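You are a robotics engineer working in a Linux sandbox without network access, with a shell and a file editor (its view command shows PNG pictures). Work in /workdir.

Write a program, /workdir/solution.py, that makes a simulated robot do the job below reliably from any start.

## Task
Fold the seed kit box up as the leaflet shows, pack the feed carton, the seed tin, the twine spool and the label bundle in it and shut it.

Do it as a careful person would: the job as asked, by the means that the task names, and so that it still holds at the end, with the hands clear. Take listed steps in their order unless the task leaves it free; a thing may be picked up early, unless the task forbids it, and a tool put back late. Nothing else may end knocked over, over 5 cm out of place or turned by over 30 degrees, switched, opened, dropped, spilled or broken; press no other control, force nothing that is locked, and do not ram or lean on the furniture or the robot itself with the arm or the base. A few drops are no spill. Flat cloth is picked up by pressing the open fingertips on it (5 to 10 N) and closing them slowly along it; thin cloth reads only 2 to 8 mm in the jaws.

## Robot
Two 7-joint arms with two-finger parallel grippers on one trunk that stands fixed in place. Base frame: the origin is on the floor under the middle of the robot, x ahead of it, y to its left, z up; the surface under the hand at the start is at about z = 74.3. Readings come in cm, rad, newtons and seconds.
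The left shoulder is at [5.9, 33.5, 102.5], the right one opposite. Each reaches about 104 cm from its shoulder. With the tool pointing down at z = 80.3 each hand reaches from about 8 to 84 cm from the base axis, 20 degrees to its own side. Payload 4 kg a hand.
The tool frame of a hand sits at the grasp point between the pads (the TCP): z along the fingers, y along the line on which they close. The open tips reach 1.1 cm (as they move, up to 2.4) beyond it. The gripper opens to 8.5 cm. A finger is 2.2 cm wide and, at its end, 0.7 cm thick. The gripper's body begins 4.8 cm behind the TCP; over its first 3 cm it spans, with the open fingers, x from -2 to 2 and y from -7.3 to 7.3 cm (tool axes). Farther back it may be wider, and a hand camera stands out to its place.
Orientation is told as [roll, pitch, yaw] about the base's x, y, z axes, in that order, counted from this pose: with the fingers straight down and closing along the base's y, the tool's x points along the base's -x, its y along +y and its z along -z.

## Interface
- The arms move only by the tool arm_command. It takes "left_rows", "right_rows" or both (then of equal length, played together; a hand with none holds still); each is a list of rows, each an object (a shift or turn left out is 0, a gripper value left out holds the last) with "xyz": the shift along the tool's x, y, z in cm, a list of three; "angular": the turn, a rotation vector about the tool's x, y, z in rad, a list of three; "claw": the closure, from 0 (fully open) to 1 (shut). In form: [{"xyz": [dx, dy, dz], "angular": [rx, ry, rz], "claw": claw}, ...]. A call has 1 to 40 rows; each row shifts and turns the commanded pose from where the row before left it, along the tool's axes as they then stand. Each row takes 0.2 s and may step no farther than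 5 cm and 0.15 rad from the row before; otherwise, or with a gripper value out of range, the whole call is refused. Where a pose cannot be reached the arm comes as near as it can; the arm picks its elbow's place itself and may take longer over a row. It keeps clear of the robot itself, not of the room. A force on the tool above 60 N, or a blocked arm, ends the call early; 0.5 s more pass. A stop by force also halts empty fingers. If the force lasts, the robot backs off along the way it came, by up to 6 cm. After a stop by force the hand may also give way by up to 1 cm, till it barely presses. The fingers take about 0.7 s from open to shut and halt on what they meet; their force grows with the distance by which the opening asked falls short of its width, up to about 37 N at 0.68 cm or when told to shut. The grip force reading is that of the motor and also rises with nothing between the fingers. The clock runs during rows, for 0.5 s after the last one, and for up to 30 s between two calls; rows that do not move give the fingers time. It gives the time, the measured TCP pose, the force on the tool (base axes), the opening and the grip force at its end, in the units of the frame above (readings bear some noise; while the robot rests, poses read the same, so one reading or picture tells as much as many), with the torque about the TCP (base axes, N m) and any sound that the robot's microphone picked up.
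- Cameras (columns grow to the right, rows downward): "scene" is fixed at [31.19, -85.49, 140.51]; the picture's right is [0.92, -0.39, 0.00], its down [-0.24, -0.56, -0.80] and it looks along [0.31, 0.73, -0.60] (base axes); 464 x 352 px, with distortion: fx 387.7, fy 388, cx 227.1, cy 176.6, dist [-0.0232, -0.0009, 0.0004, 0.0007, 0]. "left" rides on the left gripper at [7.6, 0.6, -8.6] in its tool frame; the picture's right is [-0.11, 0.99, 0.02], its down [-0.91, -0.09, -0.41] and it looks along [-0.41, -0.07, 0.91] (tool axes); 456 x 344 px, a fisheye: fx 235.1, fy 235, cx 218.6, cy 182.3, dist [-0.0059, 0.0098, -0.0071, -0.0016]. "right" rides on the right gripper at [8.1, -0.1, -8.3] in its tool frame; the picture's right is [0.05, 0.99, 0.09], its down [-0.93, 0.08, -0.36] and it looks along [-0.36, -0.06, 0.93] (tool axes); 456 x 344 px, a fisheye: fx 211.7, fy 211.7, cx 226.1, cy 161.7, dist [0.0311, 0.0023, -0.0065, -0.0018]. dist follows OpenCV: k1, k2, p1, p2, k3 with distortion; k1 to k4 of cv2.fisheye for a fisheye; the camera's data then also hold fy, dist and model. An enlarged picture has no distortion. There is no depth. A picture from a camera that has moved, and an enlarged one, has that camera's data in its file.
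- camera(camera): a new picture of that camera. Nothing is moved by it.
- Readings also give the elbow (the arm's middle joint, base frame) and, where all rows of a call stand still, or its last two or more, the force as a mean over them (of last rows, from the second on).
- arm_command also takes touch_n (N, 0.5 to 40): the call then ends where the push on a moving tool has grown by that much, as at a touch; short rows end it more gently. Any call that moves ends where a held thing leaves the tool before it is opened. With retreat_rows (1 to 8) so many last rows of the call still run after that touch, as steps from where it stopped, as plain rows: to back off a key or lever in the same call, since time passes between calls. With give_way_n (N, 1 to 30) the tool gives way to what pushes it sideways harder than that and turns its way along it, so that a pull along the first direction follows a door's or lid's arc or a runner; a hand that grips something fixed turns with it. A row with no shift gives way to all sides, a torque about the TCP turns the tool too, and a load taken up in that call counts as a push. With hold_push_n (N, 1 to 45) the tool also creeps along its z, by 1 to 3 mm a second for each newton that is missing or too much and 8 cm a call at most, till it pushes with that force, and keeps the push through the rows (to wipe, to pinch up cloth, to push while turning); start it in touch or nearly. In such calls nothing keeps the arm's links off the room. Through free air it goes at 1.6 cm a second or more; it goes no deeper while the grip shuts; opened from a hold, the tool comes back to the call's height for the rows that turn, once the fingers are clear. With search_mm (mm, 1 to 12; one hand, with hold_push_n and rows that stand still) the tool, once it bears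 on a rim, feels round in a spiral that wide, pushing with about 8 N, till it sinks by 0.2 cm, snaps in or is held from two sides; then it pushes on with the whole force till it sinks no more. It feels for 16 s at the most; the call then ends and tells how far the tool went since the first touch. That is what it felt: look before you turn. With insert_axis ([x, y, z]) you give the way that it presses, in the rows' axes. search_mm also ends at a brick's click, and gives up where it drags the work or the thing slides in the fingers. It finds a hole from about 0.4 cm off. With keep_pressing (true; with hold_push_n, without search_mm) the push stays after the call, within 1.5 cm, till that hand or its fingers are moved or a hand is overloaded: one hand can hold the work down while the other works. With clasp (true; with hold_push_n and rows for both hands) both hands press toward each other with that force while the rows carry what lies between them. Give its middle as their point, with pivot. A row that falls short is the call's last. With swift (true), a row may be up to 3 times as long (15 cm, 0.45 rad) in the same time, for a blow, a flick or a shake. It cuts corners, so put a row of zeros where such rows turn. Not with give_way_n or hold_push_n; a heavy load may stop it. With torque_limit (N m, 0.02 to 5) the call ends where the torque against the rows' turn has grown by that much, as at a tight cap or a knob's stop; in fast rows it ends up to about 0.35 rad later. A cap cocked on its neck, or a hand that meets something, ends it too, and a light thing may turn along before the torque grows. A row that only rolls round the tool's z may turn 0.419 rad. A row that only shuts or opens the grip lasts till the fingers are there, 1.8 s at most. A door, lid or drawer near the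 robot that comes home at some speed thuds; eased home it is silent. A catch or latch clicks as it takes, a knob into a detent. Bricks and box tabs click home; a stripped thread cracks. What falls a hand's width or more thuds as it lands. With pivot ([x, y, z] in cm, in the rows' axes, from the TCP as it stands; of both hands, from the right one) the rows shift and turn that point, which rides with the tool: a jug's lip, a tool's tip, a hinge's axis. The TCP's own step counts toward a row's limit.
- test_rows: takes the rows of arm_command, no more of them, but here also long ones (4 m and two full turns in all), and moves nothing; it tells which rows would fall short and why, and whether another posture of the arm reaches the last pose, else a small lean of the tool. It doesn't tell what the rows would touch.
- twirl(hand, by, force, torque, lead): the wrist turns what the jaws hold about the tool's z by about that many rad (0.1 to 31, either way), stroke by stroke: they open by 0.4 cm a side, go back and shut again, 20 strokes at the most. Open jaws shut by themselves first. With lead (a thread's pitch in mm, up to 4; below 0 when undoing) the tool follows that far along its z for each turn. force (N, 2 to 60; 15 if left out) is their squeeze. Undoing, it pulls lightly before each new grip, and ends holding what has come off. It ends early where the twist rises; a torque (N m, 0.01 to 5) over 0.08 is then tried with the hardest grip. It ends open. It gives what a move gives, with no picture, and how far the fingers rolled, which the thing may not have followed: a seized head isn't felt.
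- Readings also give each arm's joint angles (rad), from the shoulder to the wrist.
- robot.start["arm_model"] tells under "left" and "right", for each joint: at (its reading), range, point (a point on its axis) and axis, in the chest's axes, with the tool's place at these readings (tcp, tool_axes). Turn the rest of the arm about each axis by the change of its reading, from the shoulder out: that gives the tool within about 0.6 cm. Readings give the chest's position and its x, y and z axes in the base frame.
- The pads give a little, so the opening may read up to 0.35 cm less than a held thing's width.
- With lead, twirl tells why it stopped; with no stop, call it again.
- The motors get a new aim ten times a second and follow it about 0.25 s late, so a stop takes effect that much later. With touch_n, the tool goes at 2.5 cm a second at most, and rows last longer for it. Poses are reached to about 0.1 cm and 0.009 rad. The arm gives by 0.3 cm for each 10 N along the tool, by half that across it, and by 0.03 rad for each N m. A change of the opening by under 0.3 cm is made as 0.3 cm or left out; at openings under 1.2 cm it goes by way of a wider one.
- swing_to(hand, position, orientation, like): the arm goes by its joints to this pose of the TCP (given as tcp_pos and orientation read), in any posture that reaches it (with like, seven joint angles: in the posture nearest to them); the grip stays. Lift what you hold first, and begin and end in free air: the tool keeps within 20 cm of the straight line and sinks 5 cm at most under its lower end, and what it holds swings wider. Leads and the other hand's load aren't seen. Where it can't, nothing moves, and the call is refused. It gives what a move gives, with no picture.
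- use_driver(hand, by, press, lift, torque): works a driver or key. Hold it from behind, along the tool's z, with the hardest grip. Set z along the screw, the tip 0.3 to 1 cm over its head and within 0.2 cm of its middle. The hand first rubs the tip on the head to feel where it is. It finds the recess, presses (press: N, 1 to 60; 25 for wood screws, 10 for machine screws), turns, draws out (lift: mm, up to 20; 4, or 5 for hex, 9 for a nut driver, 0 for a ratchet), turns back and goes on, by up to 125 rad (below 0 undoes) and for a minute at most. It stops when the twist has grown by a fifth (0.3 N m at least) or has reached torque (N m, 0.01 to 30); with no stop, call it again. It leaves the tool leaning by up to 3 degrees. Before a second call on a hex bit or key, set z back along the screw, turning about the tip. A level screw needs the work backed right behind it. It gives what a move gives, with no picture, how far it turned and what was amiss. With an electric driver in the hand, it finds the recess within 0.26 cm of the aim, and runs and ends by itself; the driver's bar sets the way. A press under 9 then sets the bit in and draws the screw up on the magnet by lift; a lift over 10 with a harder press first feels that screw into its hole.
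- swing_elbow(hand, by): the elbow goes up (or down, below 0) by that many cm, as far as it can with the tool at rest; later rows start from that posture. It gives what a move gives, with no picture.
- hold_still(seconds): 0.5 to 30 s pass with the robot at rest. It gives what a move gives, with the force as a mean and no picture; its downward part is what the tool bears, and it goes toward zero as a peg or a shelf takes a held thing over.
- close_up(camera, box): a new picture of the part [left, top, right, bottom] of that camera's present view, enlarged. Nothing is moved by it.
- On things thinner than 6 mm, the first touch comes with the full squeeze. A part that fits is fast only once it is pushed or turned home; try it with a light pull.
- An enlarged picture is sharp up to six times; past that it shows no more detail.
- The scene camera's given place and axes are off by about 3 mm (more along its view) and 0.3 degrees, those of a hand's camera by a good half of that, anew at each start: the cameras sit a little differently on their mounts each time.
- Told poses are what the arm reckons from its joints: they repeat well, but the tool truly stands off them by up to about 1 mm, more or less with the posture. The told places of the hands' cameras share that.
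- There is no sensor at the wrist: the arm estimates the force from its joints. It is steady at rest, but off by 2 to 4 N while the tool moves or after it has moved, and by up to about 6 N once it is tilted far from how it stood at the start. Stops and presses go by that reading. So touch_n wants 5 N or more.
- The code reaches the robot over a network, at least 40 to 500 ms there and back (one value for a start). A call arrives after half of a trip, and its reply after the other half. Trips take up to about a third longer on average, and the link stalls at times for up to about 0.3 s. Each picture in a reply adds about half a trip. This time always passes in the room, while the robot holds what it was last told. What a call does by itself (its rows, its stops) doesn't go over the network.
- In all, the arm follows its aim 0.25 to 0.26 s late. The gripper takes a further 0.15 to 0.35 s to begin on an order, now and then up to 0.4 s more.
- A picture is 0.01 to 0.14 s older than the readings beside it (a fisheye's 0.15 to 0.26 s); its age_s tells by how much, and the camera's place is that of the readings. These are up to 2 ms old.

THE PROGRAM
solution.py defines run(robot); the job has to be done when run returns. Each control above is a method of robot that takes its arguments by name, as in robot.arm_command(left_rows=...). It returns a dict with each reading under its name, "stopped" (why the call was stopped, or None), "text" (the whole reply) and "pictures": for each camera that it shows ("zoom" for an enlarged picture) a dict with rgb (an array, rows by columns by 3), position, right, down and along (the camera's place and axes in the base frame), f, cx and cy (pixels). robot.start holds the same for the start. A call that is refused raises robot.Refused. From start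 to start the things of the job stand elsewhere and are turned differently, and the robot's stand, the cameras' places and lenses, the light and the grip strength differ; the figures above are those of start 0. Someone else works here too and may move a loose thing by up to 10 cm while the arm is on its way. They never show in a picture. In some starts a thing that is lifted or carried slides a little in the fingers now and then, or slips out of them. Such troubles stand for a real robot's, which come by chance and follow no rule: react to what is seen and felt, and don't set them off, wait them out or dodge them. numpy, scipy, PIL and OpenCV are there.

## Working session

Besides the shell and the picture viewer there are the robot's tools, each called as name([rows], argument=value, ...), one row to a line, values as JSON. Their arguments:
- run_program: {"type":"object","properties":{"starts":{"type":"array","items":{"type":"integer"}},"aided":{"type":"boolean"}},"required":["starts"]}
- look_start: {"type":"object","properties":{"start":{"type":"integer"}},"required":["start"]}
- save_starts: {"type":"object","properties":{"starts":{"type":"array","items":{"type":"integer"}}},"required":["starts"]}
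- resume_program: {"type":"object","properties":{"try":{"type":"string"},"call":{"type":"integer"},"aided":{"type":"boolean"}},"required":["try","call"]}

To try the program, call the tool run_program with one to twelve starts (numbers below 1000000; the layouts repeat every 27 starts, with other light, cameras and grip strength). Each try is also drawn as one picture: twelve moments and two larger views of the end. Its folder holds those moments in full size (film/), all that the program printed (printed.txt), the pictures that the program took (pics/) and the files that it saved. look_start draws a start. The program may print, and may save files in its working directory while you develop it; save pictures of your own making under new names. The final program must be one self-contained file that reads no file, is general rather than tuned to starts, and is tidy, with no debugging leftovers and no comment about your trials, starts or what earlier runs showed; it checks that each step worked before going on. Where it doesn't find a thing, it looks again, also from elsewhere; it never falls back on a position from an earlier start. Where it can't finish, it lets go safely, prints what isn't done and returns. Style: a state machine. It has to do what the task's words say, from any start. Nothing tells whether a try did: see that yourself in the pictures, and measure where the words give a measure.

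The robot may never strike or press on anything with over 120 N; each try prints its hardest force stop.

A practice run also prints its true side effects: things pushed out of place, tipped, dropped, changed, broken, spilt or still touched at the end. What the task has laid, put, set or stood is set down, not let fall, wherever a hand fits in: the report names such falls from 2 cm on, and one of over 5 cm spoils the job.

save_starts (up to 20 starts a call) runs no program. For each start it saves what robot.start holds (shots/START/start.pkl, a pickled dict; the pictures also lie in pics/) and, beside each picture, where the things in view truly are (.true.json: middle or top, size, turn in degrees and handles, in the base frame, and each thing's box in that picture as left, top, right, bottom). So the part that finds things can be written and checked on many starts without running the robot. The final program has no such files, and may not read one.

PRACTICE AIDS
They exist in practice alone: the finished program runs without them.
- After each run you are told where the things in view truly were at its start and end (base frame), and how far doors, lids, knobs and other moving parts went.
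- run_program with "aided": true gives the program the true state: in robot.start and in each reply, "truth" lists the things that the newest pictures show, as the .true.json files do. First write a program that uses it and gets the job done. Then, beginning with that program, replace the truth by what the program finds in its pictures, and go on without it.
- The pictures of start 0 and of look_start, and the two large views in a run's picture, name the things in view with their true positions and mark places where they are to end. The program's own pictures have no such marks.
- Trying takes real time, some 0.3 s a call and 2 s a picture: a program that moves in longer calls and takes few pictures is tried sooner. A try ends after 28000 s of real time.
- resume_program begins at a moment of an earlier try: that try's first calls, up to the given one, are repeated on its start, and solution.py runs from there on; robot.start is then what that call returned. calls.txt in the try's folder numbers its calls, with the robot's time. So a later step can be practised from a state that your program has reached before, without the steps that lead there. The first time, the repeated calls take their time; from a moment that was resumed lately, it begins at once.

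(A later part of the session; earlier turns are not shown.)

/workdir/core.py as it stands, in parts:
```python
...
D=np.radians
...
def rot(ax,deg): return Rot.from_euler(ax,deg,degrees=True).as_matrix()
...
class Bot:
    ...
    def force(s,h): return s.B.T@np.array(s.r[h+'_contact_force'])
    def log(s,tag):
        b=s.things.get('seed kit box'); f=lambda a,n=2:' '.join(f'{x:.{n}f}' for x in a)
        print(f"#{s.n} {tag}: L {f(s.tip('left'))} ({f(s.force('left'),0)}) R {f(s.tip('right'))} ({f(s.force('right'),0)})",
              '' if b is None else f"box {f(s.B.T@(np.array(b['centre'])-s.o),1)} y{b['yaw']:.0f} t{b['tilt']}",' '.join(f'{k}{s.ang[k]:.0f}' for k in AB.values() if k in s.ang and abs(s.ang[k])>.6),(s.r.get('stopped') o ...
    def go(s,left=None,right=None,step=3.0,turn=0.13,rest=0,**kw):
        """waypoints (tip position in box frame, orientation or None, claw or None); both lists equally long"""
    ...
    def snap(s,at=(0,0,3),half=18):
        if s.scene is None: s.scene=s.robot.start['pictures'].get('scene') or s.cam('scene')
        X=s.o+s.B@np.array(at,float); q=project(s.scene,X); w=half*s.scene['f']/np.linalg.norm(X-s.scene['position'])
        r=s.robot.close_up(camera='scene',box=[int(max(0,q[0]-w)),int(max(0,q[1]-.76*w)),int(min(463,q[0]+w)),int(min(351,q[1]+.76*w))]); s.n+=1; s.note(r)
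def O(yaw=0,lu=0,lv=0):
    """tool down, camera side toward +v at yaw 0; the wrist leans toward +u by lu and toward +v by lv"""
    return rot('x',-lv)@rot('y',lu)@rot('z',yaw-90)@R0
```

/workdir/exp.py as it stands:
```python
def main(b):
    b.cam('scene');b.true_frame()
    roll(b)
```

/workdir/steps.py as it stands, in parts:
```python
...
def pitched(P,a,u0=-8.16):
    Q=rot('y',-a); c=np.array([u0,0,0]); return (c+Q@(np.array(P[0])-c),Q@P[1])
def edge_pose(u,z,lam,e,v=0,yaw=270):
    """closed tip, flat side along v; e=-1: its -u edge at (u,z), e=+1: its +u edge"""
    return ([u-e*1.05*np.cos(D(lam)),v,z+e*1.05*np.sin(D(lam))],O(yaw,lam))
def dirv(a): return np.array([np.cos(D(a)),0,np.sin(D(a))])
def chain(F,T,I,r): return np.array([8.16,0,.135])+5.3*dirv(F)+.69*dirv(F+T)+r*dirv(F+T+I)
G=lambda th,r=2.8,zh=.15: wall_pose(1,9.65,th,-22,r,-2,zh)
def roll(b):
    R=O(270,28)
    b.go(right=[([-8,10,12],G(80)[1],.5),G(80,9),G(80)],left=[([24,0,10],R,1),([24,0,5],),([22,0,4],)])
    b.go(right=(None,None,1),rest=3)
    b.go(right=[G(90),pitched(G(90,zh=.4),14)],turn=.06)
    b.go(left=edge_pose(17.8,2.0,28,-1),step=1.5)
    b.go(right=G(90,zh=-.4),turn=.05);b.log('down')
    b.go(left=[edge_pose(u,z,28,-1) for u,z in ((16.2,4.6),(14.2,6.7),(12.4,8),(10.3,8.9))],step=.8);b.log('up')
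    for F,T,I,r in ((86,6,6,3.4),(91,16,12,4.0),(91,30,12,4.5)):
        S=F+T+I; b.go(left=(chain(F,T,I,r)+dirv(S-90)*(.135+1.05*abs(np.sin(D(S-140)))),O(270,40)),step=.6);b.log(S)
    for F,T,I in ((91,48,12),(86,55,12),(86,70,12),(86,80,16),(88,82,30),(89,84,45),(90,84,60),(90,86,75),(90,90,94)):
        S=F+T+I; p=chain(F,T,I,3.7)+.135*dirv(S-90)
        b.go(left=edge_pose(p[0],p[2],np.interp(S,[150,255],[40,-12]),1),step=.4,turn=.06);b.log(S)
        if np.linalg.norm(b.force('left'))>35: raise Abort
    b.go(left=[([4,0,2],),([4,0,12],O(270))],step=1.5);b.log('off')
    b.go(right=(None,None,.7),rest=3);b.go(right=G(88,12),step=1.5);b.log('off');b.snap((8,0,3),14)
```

resume_program(try="028_start17", call=67, aided=true)

```text
start 17: the program ran to its end; ended at 261 s after 24 calls; force stops 0; side effects: none; picture: runs/030_start17/film.png
truly, at the start (base frame, cm): seed kit box middle [60.4, 3.7, 74.1], turned 163.0 degrees; feed carton middle [70.6, 27.3, 75.0], turned 174.0 degrees; seed kit box inside top [60.4, 3.5, 74.3], turned 163.0 degrees; seed tin middle [48.3, 33.0, 75.0], turned 90.0 degrees; twine spool middle [72.2, -20.5, 74.9], turned 4.0 degrees; label bundle middle [47.0, -36.2, 74.8], turned 128.0 degrees; seed kit box lid flap middle [51.3, -25.9, 74.1], turned to 0.0 degrees (shut 90.0, open 0.0); seed kit box lid middle [54.2, -16.5, 74.1], turned to 0.0 degrees (shut 90.0, open 0.0); seed kit box right lid wing middle [43.4, -13.5, 74.1], turned to 0.0 degrees (shut 90.0, open 0.0); seed kit box right front ear middle [51.8, 17.6, 74.1], turned to -0.0 degrees (shut 90.0, open 0.0); seed kit box left lid wing middle [64.9, -20.1, 74.1], turned to 0.0 degrees (shut 90.0, open 0.0); seed kit box back wall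 middle [57.2, -6.7, 74.1], turned to -0.0 degrees (shut 90.0, open 0.0); seed kit box right side middle [48.6, 7.3, 74.1], turned to 0.0 degrees (shut 90.0, open 0.0); seed kit box inner wall middle [65.3, 19.7, 74.1], turned to -0.0 degrees (shut 90.0, open 0.0); seed kit box wall top middle [64.5, 16.9, 74.1], turned to -0.0 degrees (shut 90.0, open 0.0); seed kit box front wall middle [63.6, 14.0, 74.1], turned to -0.0 degrees (shut 90.0, open 0.0)
truly, at the end (base frame, cm): seed kit box middle [52.0, 3.0, 74.1], turned 180.0 degrees; feed carton middle [70.6, 27.3, 75.0], turned 174.0 degrees; seed kit box inside top [52.0, 2.8, 74.3], turned 180.0 degrees; seed tin middle [48.3, 33.0, 75.0], turned 90.0 degrees; twine spool middle [72.2, -20.5, 74.9], turned 4.0 degrees; label bundle middle [47.0, -36.2, 74.8], turned 128.0 degrees; seed kit box inner wall middle [52.0, 12.3, 80.7], turned to 29.8 degrees (shut 90.0, open 0.0); seed kit box right side middle [41.8, 3.0, 76.7], turned to 79.5 degrees (shut 90.0, open 0.0); seed kit box wall top middle [52.0, 14.3, 78.6], turned to 55.9 degrees (shut 90.0, open 0.0); seed kit box right back ear middle [44.7, -5.2, 77.2], turned to 82.7 degrees (shut 90.0, open 0.0); seed kit box front wall middle [52.0, 12.8, 76.2], turned to 51.5 degrees (shut 90.0, open 0.0); seed kit box right front ear middle [44.7, 11.2, 77.2], turned to 82.8 degrees (shut 90.0, open 0.0); seed kit box left front ear middle [58.9, 11.1, 77.0], turned to 84.3 degrees (shut 90.0, open 0.0); seed kit box left side middle [61.8, 3.0, 76.8], turned to 86.2 degrees (shut 90.0, open 0.0); seed kit box left back ear middle [58.9, -5.2, 76.9], turned to 82.5 degrees (shut 90.0, open 0.0); seed kit box back wall middle [51.9, -7.8, 74.1], turned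 to 0.0 degrees (shut 90.0, open 0.0)
truly, parts that move: seed kit box lid flap turns from 90 (shut) to 0 (open) degrees: 0 at the start, 0 to 0 on the way, 0 at the end; seed kit box lid turns from 90 (shut) to 0 (open) degrees: 0 at the start, 0 to 0 on the way, 0 at the end; seed kit box right lid wing turns from 90 (shut) to 0 (open) degrees: 0 at the start, 0 to 0 on the way, 0 at the end; seed kit box right front ear turns from 90 (shut) to 0 (open) degrees: -0 at the start, -0 to 93.3 on the way, 82.8 at the end; seed kit box left lid wing turns from 90 (shut) to 0 (open) degrees: 0 at the start, 0 to 0 on the way, 0 at the end; seed kit box back wall turns from 90 (shut) to 0 (open) degrees: -0 at the start, -0.1 to 10.5 on the way, 0 at the end; seed kit box right side turns from 90 (shut) to 0 (open) degrees: 0 at the start, 0 to 90.6 on the way, 79.5 at the end; seed kit box inner wall turns from 90 (shut) to 0 (open) degrees: -0 at the start, -0 to 61.5 on the way, 29.8 at the end
#6 down: L 18.83 -0.08 1.40 (3 -0 -0) R -2.12 9.60 2.99 (-8 2 11) box -0.1 -0.1 0.2 y180 t0 Rs91 Lfe82 Rfe83 Lbe82 Rbe83 F12 T6 I6 
#7 up: L 11.26 -0.02 8.42 (2 1 -1) R -2.05 9.51 2.96 (-6 2 12) box -0.1 -0.2 0.1 y179 t0 Ls83 Rs90 Lfe86 Rfe89 Lbe82 Rbe83 F72 T7 I6 
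#8 98: L 8.90 -0.02 9.59 (1 -1 2) R -2.02 9.50 2.94 (-6 1 10) box -0.1 -0.2 0.1 y179 t0 Ls83 Rs90 Lfe89 Rfe89 Lbe82 Rbe83 F86 T6 I5 
#9 119: L 6.55 -0.06 9.80 (4 0 1) R -2.03 9.46 2.94 (-4 2 9) box -0.2 -0.3 0.1 y179 t0 Ls83 Rs90 Lfe91 Rfe91 Lbe82 Rbe83 F91 T14 I12 
#10 133: L 4.96 -0.06 9.50 (3 0 2) R -2.03 9.45 2.92 (-4 2 8) box -0.2 -0.3 0.1 y179 t0 Ls83 Rs90 Lfe92 Rfe93 Lbe82 Rbe83 F91 T26 I14 
#11 151: L 3.74 -0.09 8.56 (4 0 3) R -2.04 9.44 2.92 (-5 2 9) box -0.2 -0.3 0.1 y179 t0 Ls83 Rs89 Lfe95 Rfe93 Lbe82 Rbe83 F91 T44 I14 
#12 153: L 3.86 -0.08 8.52 (1 -0 5) R -2.05 9.45 2.92 (-5 2 10) box -0.2 -0.3 0.1 y179 t0 Ls83 Rs90 Lfe95 Rfe90 Lbe82 Rbe83 F90 T44 I12 
#13 168: L 3.27 -0.05 7.35 (0 -1 5) R -2.05 9.45 2.91 (-5 2 9) box -0.2 -0.3 0.1 y179 t0 Ls84 Rs90 Lfe98 Rfe90 Lbe82 Rbe83 F90 T61 I12 
#14 182: L 3.06 -0.05 6.28 (-0 1 5) R -2.03 9.43 2.91 (-4 2 8) box -0.1 -0.3 0.1 y179 t0 Ls87 Rs89 Lfe98 Rfe90 Lbe82 Rbe83 F90 T76 I12 
#15 200: L 3.06 -0.05 4.86 (1 1 5) R -2.02 9.42 2.90 (-4 0 9) box -0.1 -0.3 0.1 y179 t0 Ls90 Rs90 Lfe93 Rfe90 Lbe82 Rbe83 F90 T94 I12 
#16 218: L 3.33 -0.05 3.75 (-0 -2 6) R -2.00 9.41 2.89 (-3 -0 10) box -0.1 -0.3 0.1 y179 t0 Ls90 Rs90 Lfe92 Rfe90 Lbe82 Rbe83 F90 T98 I24 
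#17 234: L 3.88 -0.02 2.78 (0 -1 5) R -1.96 9.41 2.88 (-3 -1 8) box 0.0 -0.3 0.1 y179 t0 Ls90 Rs90 Lfe91 Rfe90 Lbe82 Rbe83 F90 T98 I40 
#18 251: L 4.78 0.04 1.94 (-3 -0 4) R -1.88 9.42 2.86 (-3 -1 8) box 0.2 -0.2 0.1 y-180 t0 Ls90 Rs90 Lfe90 Rfe90 Lbe82 Rbe83 F90 T98 I55 
#19 274: L 5.68 0.19 1.76 (-9 2 6) R -1.56 9.40 2.84 (2 -3 4) box 0.7 -0.2 0.1 y-179 t0 Ls90 Rs90 Lfe90 Rfe90 Lbe82 Rbe83 F90 T97 I62 
#20 off: L 4.07 -0.07 11.98 (2 -1 1) R -1.84 9.47 2.85 (-2 2 6) box 0.2 -0.2 0.1 y180 t0 Ls86 Rs89 Lfe84 Rfe87 Lbe82 Rbe83 F52 T56 I30 
#22 off: L 4.06 -0.06 11.93 (1 -1 0) R -1.97 10.05 12.13 (-2 1 -2) box 0.2 -0.3 0.1 y180 t0 Ls86 Rs80 Lfe84 Rfe83 Lbe82 Rbe83 F52 T56 I30
```

```bash
cd /workdir
python3 - <<'EOF'
s=open('steps.py').read()
s=s.replace(",(89,84,45),(90,84,60),(90,86,75),(90,90,94)):",",(89,84,45),(90,84,58)):")
s=s.replace("        if np.linalg.norm(b.force('left'))>35: raise Abort\n","""        if np.linalg.norm(b.force('left'))>35: raise Abort
    for u,z in ((5.6,2.45),(6.4,2.35),(7.3,2.3),(8.1,2.3),(8.1,1.9),(8.1,1.4)):
        b.go(left=edge_pose(u,z,-12,1),step=.3,turn=.06);b.log((u,z))
""")
s=s.replace(",step=.6);b.log(S)",",step=.6)").replace("step=.4,turn=.06);b.log(S)","step=.4,turn=.06)")
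open('steps.py','w').write(s)
EOF
cat core.py steps.py exp.py > solution.py
```

```text
(no output)
```

resume_program(try="028_start17", call=67, aided=true)

```text
start 17: the program ran to its end; ended at 265 s after 28 calls; force stops 0; side effects: none; picture: runs/031_start17/film.png
truly, at the start (base frame, cm): seed kit box middle [60.4, 3.7, 74.1], turned 163.0 degrees; feed carton middle [70.6, 27.3, 75.0], turned 174.0 degrees; seed kit box inside top [60.4, 3.5, 74.3], turned 163.0 degrees; seed tin middle [48.3, 33.0, 75.0], turned 90.0 degrees; twine spool middle [72.2, -20.5, 74.9], turned 4.0 degrees; label bundle middle [47.0, -36.2, 74.8], turned 128.0 degrees; seed kit box lid flap middle [51.3, -25.9, 74.1], turned to 0.0 degrees (shut 90.0, open 0.0); seed kit box lid middle [54.2, -16.5, 74.1], turned to 0.0 degrees (shut 90.0, open 0.0); seed kit box right lid wing middle [43.4, -13.5, 74.1], turned to 0.0 degrees (shut 90.0, open 0.0); seed kit box right front ear middle [51.8, 17.6, 74.1], turned to -0.0 degrees (shut 90.0, open 0.0); seed kit box left lid wing middle [64.9, -20.1, 74.1], turned to 0.0 degrees (shut 90.0, open 0.0); seed kit box back wall middle [57.2, -6.7, 74.1], turned to -0.0 degrees (shut 90.0, open 0.0); seed kit box right side middle [48.6, 7.3, 74.1], turned to 0.0 degrees (shut 90.0, open 0.0); seed kit box inner wall middle [65.3, 19.7, 74.1], turned to -0.0 degrees (shut 90.0, open 0.0); seed kit box wall top middle [64.5, 16.9, 74.1], turned to -0.0 degrees (shut 90.0, open 0.0); seed kit box front wall middle [63.6, 14.0, 74.1], turned to -0.0 degrees (shut 90.0, open 0.0)
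truly, at the end (base frame, cm): seed kit box middle [51.9, 3.0, 74.1], turned 180.0 degrees; feed carton middle [70.6, 27.3, 75.0], turned 174.0 degrees; seed kit box inside top [51.9, 2.8, 74.3], turned 180.0 degrees; seed tin middle [48.3, 33.0, 75.0], turned 90.0 degrees; twine spool middle [72.2, -20.5, 74.9], turned 4.0 degrees; label bundle middle [47.0, -36.2, 74.8], turned 128.0 degrees; seed kit box inner wall middle [51.9, 12.2, 80.5], turned to 34.3 degrees (shut 90.0, open 0.0); seed kit box right side middle [41.8, 3.0, 76.7], turned to 79.5 degrees (shut 90.0, open 0.0); seed kit box wall top middle [51.9, 14.3, 78.6], turned to 56.4 degrees (shut 90.0, open 0.0); seed kit box right back ear middle [44.6, -5.2, 77.2], turned to 82.7 degrees (shut 90.0, open 0.0); seed kit box front wall middle [51.9, 12.8, 76.2], turned to 51.6 degrees (shut 90.0, open 0.0); seed kit box right front ear middle [44.7, 11.2, 77.2], turned to 82.8 degrees (shut 90.0, open 0.0); seed kit box left front ear middle [58.8, 11.1, 76.9], turned to 84.3 degrees (shut 90.0, open 0.0); seed kit box left side middle [61.7, 3.0, 76.8], turned to 86.2 degrees (shut 90.0, open 0.0); seed kit box left back ear middle [58.8, -5.2, 76.9], turned to 82.4 degrees (shut 90.0, open 0.0); seed kit box back wall middle [51.9, -7.8, 74.1], turned to -0.0 degrees (shut 90.0, open 0.0)
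truly, parts that move: seed kit box lid flap turns from 90 (shut) to 0 (open) degrees: 0 at the start, 0 to 0 on the way, 0 at the end; seed kit box lid turns from 90 (shut) to 0 (open) degrees: 0 at the start, 0 to 0 on the way, 0 at the end; seed kit box right lid wing turns from 90 (shut) to 0 (open) degrees: 0 at the start, 0 to 0.1 on the way, 0.1 at the end; seed kit box right front ear turns from 90 (shut) to 0 (open) degrees: -0 at the start, -0 to 91.7 on the way, 82.8 at the end; seed kit box left lid wing turns from 90 (shut) to 0 (open) degrees: 0 at the start, 0 to 0 on the way, 0 at the end; seed kit box back wall turns from 90 (shut) to 0 (open) degrees: -0 at the start, -0.1 to 9.9 on the way, -0 at the end; seed kit box right side turns from 90 (shut) to 0 (open) degrees: 0 at the start, 0 to 90.3 on the way, 79.5 at the end; seed kit box inner wall turns from 90 (shut) to 0 (open) degrees: -0 at the start, -0 to 63.7 on the way, 34.3 at the end
#6 down: L 18.83 -0.02 1.43 (1 1 0) R -2.10 9.62 2.96 (-8 2 10) box -0.1 -0.1 0.2 y180 t0 Rs90 Lfe82 Rfe83 Lbe82 Rbe83 F12 T6 I6 
#7 up: L 11.30 -0.05 8.42 (2 -0 -0) R -2.04 9.51 2.93 (-5 2 11) box -0.1 -0.2 0.1 y179 t0 Ls83 Rs90 Lfe86 Rfe88 Lbe82 Rbe83 F72 T7 I6 
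#18 (5.6, 2.45): L 4.28 0.04 2.45 (-1 -1 3) R -1.91 9.42 2.85 (-2 -2 6) box 0.2 -0.3 0.1 y180 t0 Ls90 Rs90 Lfe90 Rfe90 Lbe82 Rbe83 F90 T98 I43 
#19 (6.4, 2.35): L 4.90 0.17 2.18 (-4 0 2) R -1.78 9.43 2.84 (1 -2 5) box 0.4 -0.2 0.1 y-179 t0 Ls90 Rs90 Lfe90 Rfe90 Lbe82 Rbe83 F90 T98 I52 
#20 (7.3, 2.3): L 5.72 0.17 2.04 (-6 1 0) R -1.66 9.46 2.82 (2 -1 5) box 0.6 -0.2 0.1 y-179 t0 Ls90 Rs90 Lfe90 Rfe90 Lbe82 Rbe83 F90 T97 I62 
#21 (8.1, 2.3): L 6.25 0.32 2.09 (-10 3 1) R -1.40 9.46 2.80 (8 -3 3) box 1.1 -0.1 0.1 y-178 t0 Ls90 Rs90 Lfe90 Rfe90 Lbe82 Rbe83 F89 T96 I64 
#22 (8.1, 1.9): L 6.29 0.30 2.09 (-9 4 8) R -1.36 9.47 2.81 (7 -3 3) box 1.1 -0.1 0.1 y-178 t0 Ls90 Rs90 Lfe90 Rfe90 Lbe82 Rbe83 F89 T96 I64 
#23 (8.1, 1.4): L 6.21 0.06 1.82 (-10 2 11) R -1.37 9.47 2.80 (8 -3 2) box 1.1 -0.1 0.1 y-178 t0 Ls90 Rs90 Lfe90 Rfe90 Lbe82 Rbe83 F89 T96 I64 
#24 off: L 4.04 0.02 12.03 (0 1 -1) R -1.90 9.49 2.79 (-1 0 6) box 0.2 -0.2 0.1 y180 t0 Ls86 Rs90 Lfe84 Rfe87 Lbe82 Rbe83 F52 T56 I34 
#26 off: L 4.03 0.02 11.98 (1 1 -1) R -2.01 10.06 12.15 (-2 2 -2) box 0.2 -0.2 0.1 y180 t0 Ls86 Rs80 Lfe84 Rfe83 Lbe82 Rbe83 F52 T56 I34
```

```bash
cd /workdir
python3 - <<'EOF'
s=open('steps.py').read()
i=s.index('def roll')
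s=s[:i]+'''def roll(b):
    R=O(270,28); V=-3.0
    b.go(right=[([-8,10,12],G(80)[1],.5),G(80,9),G(80)],left=[([24,0,10],R,1),([24,0,5],),([22,0,4],)])
    b.go(right=(None,None,1),rest=3)
    b.go(right=[G(90),pitched(G(90,zh=.4),14)],turn=.06)
    b.go(left=edge_pose(17.8,2.0,28,-1,V),step=1.5)
    b.go(right=G(90,zh=-.4),turn=.05)
    W=[edge_pose(u,z,28,-1,V) for u,z in ((16.2,4.6),(14.2,6.7),(12.4,8),(10.3,8.9))]
    for F,T,I,r in ((86,6,6,3.4),(91,16,12,4.0),(91,30,12,4.5)):
        S=F+T+I; W.append((chain(F,T,I,r)+[0,V,0]+dirv(S-90)*(.135+1.05*abs(np.sin(D(S-140)))),O(270,40)))
    for F,T,I in ((91,48,12),(86,55,12),(86,70,12),(86,80,16),(88,82,30),(89,84,45),(90,84,62)):
        S=F+T+I; p=chain(F,T,I,3.7)+.135*dirv(S-90)
        P=edge_pose(p[0],p[2],np.interp(S,[150,240],[40,5]),1,V); W.append((P[0],rot('x',np.interp(S,[150,220],[0,15]))@P[1]))
    b.go(left=W,step=.5,turn=.06);b.log('held')
    b.go(right=(None,None,.7),rest=3);b.log('open')
    Q=O(-180,0,35)
    b.go(right=[G(88,10),([0,13,11],Q,1-5/8.5),([6.3,9.7,9.2],),([6.3,4.8,2.2],)],step=1.5);b.log('astride');b.snap((8,0,3),14)
    b.go(right=([7.6,4.8,2.2],None,1),step=.3,rest=3);b.log('shut');print(b.r['right_grip_width'],b.r['right_grasp_force'])
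    b.go(left=[([3,-4,9],),([22,-4,12],)],step=1.5);b.log('off')
    b.go(right=(None,None,.7),rest=3);b.go(right=([7.6,10,10],),step=1.5);b.log('off');b.snap((8,0,3),14)
'''
open('steps.py','w').write(s)
EOF
cat core.py steps.py exp.py > solution.py
```

```text
(no output)
```

resume_program(try="028_start17", call=67, aided=true)

```text
start 17: the program ran to its end; ended at 250 s after 12 calls; force stops 0; side effects: kit box inner is still touched; picture: runs/032_start17/film.png
truly, at the start (base frame, cm): seed kit box middle [60.4, 3.7, 74.1], turned 163.0 degrees; feed carton middle [70.6, 27.3, 75.0], turned 174.0 degrees; seed kit box inside top [60.4, 3.5, 74.3], turned 163.0 degrees; seed tin middle [48.3, 33.0, 75.0], turned 90.0 degrees; twine spool middle [72.2, -20.5, 74.9], turned 4.0 degrees; label bundle middle [47.0, -36.2, 74.8], turned 128.0 degrees; seed kit box lid flap middle [51.3, -25.9, 74.1], turned to 0.0 degrees (shut 90.0, open 0.0); seed kit box lid middle [54.2, -16.5, 74.1], turned to 0.0 degrees (shut 90.0, open 0.0); seed kit box right lid wing middle [43.4, -13.5, 74.1], turned to 0.0 degrees (shut 90.0, open 0.0); seed kit box right front ear middle [51.8, 17.6, 74.1], turned to -0.0 degrees (shut 90.0, open 0.0); seed kit box left lid wing middle [64.9, -20.1, 74.1], turned to 0.0 degrees (shut 90.0, open 0.0); seed kit box back wall middle [57.2, -6.7, 74.1], turned to -0.0 degrees (shut 90.0, open 0.0); seed kit box right side middle [48.6, 7.3, 74.1], turned to 0.0 degrees (shut 90.0, open 0.0); seed kit box inner wall middle [65.3, 19.7, 74.1], turned to -0.0 degrees (shut 90.0, open 0.0); seed kit box wall top middle [64.5, 16.9, 74.1], turned to -0.0 degrees (shut 90.0, open 0.0); seed kit box front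 wall middle [63.6, 14.0, 74.1], turned to -0.0 degrees (shut 90.0, open 0.0)
truly, at the end (base frame, cm): seed kit box middle [52.0, 2.9, 74.1], turned 180.0 degrees; feed carton middle [70.6, 27.3, 75.0], turned 174.0 degrees; seed kit box inside top [52.0, 2.7, 74.3], turned 180.0 degrees; seed tin middle [48.3, 33.0, 75.0], turned 90.0 degrees; twine spool middle [72.2, -20.5, 74.9], turned 4.0 degrees; label bundle middle [47.0, -36.2, 74.8], turned 128.0 degrees; seed kit box inner wall middle [52.1, 8.6, 77.3], turned to 41.8 degrees (shut 90.0, open 0.0); seed kit box wall top middle [52.1, 10.7, 79.4], turned to 97.7 degrees (shut 90.0, open 0.0); seed kit box left front ear middle [58.8, 10.6, 76.7], turned to 90.0 degrees (shut 90.0, open 0.0); seed kit box front wall middle [52.1, 11.0, 76.8], turned to 90.4 degrees (shut 90.0, open 0.0); seed kit box left side middle [61.7, 2.8, 76.8], turned to 90.5 degrees (shut 90.0, open 0.0); seed kit box right side middle [42.4, 3.0, 76.8], turned to 90.0 degrees (shut 90.0, open 0.0); seed kit box right front ear middle [45.4, 10.8, 76.8], turned to 90.0 degrees (shut 90.0, open 0.0); seed kit box right back ear middle [45.2, -5.3, 76.8], turned to 82.6 degrees (shut 90.0, open 0.0); seed kit box left back ear middle [58.7, -5.4, 76.7], turned to 82.4 degrees (shut 90.0, open 0.0); seed kit box back wall middle [51.9, -7.9, 74.1], turned to 0.0 degrees (shut 90.0, open 0.0)
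truly, parts that move: seed kit box lid flap turns from 90 (shut) to 0 (open) degrees: 0 at the start, 0 to 0 on the way, 0 at the end; seed kit box lid turns from 90 (shut) to 0 (open) degrees: 0 at the start, 0 to 0 on the way, 0 at the end; seed kit box right lid wing turns from 90 (shut) to 0 (open) degrees: 0 at the start, 0 to 0.1 on the way, 0.1 at the end; seed kit box right front ear turns from 90 (shut) to 0 (open) degrees: -0 at the start, -0 to 90.6 on the way, 90 at the end; seed kit box left lid wing turns from 90 (shut) to 0 (open) degrees: 0 at the start, 0 to 0 on the way, 0 at the end; seed kit box back wall turns from 90 (shut) to 0 (open) degrees: -0 at the start, -0.1 to 9.9 on the way, 0 at the end; seed kit box right side turns from 90 (shut) to 0 (open) degrees: 0 at the start, 0 to 90.8 on the way, 90 at the end; seed kit box inner wall turns from 90 (shut) to 0 (open) degrees: -0 at the start, -0 to 41.9 on the way, 41.8 at the end
#8 held: L 3.96 -2.98 2.92 (-1 -0 7) R -2.00 9.37 2.89 (-2 -1 8) box 0.0 -0.3 0.1 y179 t0 Ls90 Rs90 Lfe92 Rfe90 Lbe82 Rbe83 F90 T98 I42 
#9 open: L 4.00 -3.03 2.84 (-1 0 6) R -1.98 9.35 2.91 (-1 0 -0) box 0.0 -0.3 0.1 y179 t0 Ls90 Rs90 Lfe90 Rfe90 Lbe82 Rbe83 F90 T98 I42 
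  TEXT 10 right hand out of reach, approached as far as the arm can: row 10 (row 10: the arm would meet the other arm; short by 0.4 cm and 0.122 rad)
#10 ABORT: L 4.01 -3.04 2.82 (-1 -0 6) R -1.60 10.62 10.31 (-2 -0 -1) box 0.1 -0.3 0.1 y180 t0 Ls90 Rs90 Lfe90 Rfe90 Lbe82 Rbe83 F90 T98 I42
```

```bash
cd /workdir && ls
```

```text
core.py
exp.py
g.py
lib.py
mont.py
pics
rect.py
runs
shots
solution.py
start0
steps.py
top.py
v
```

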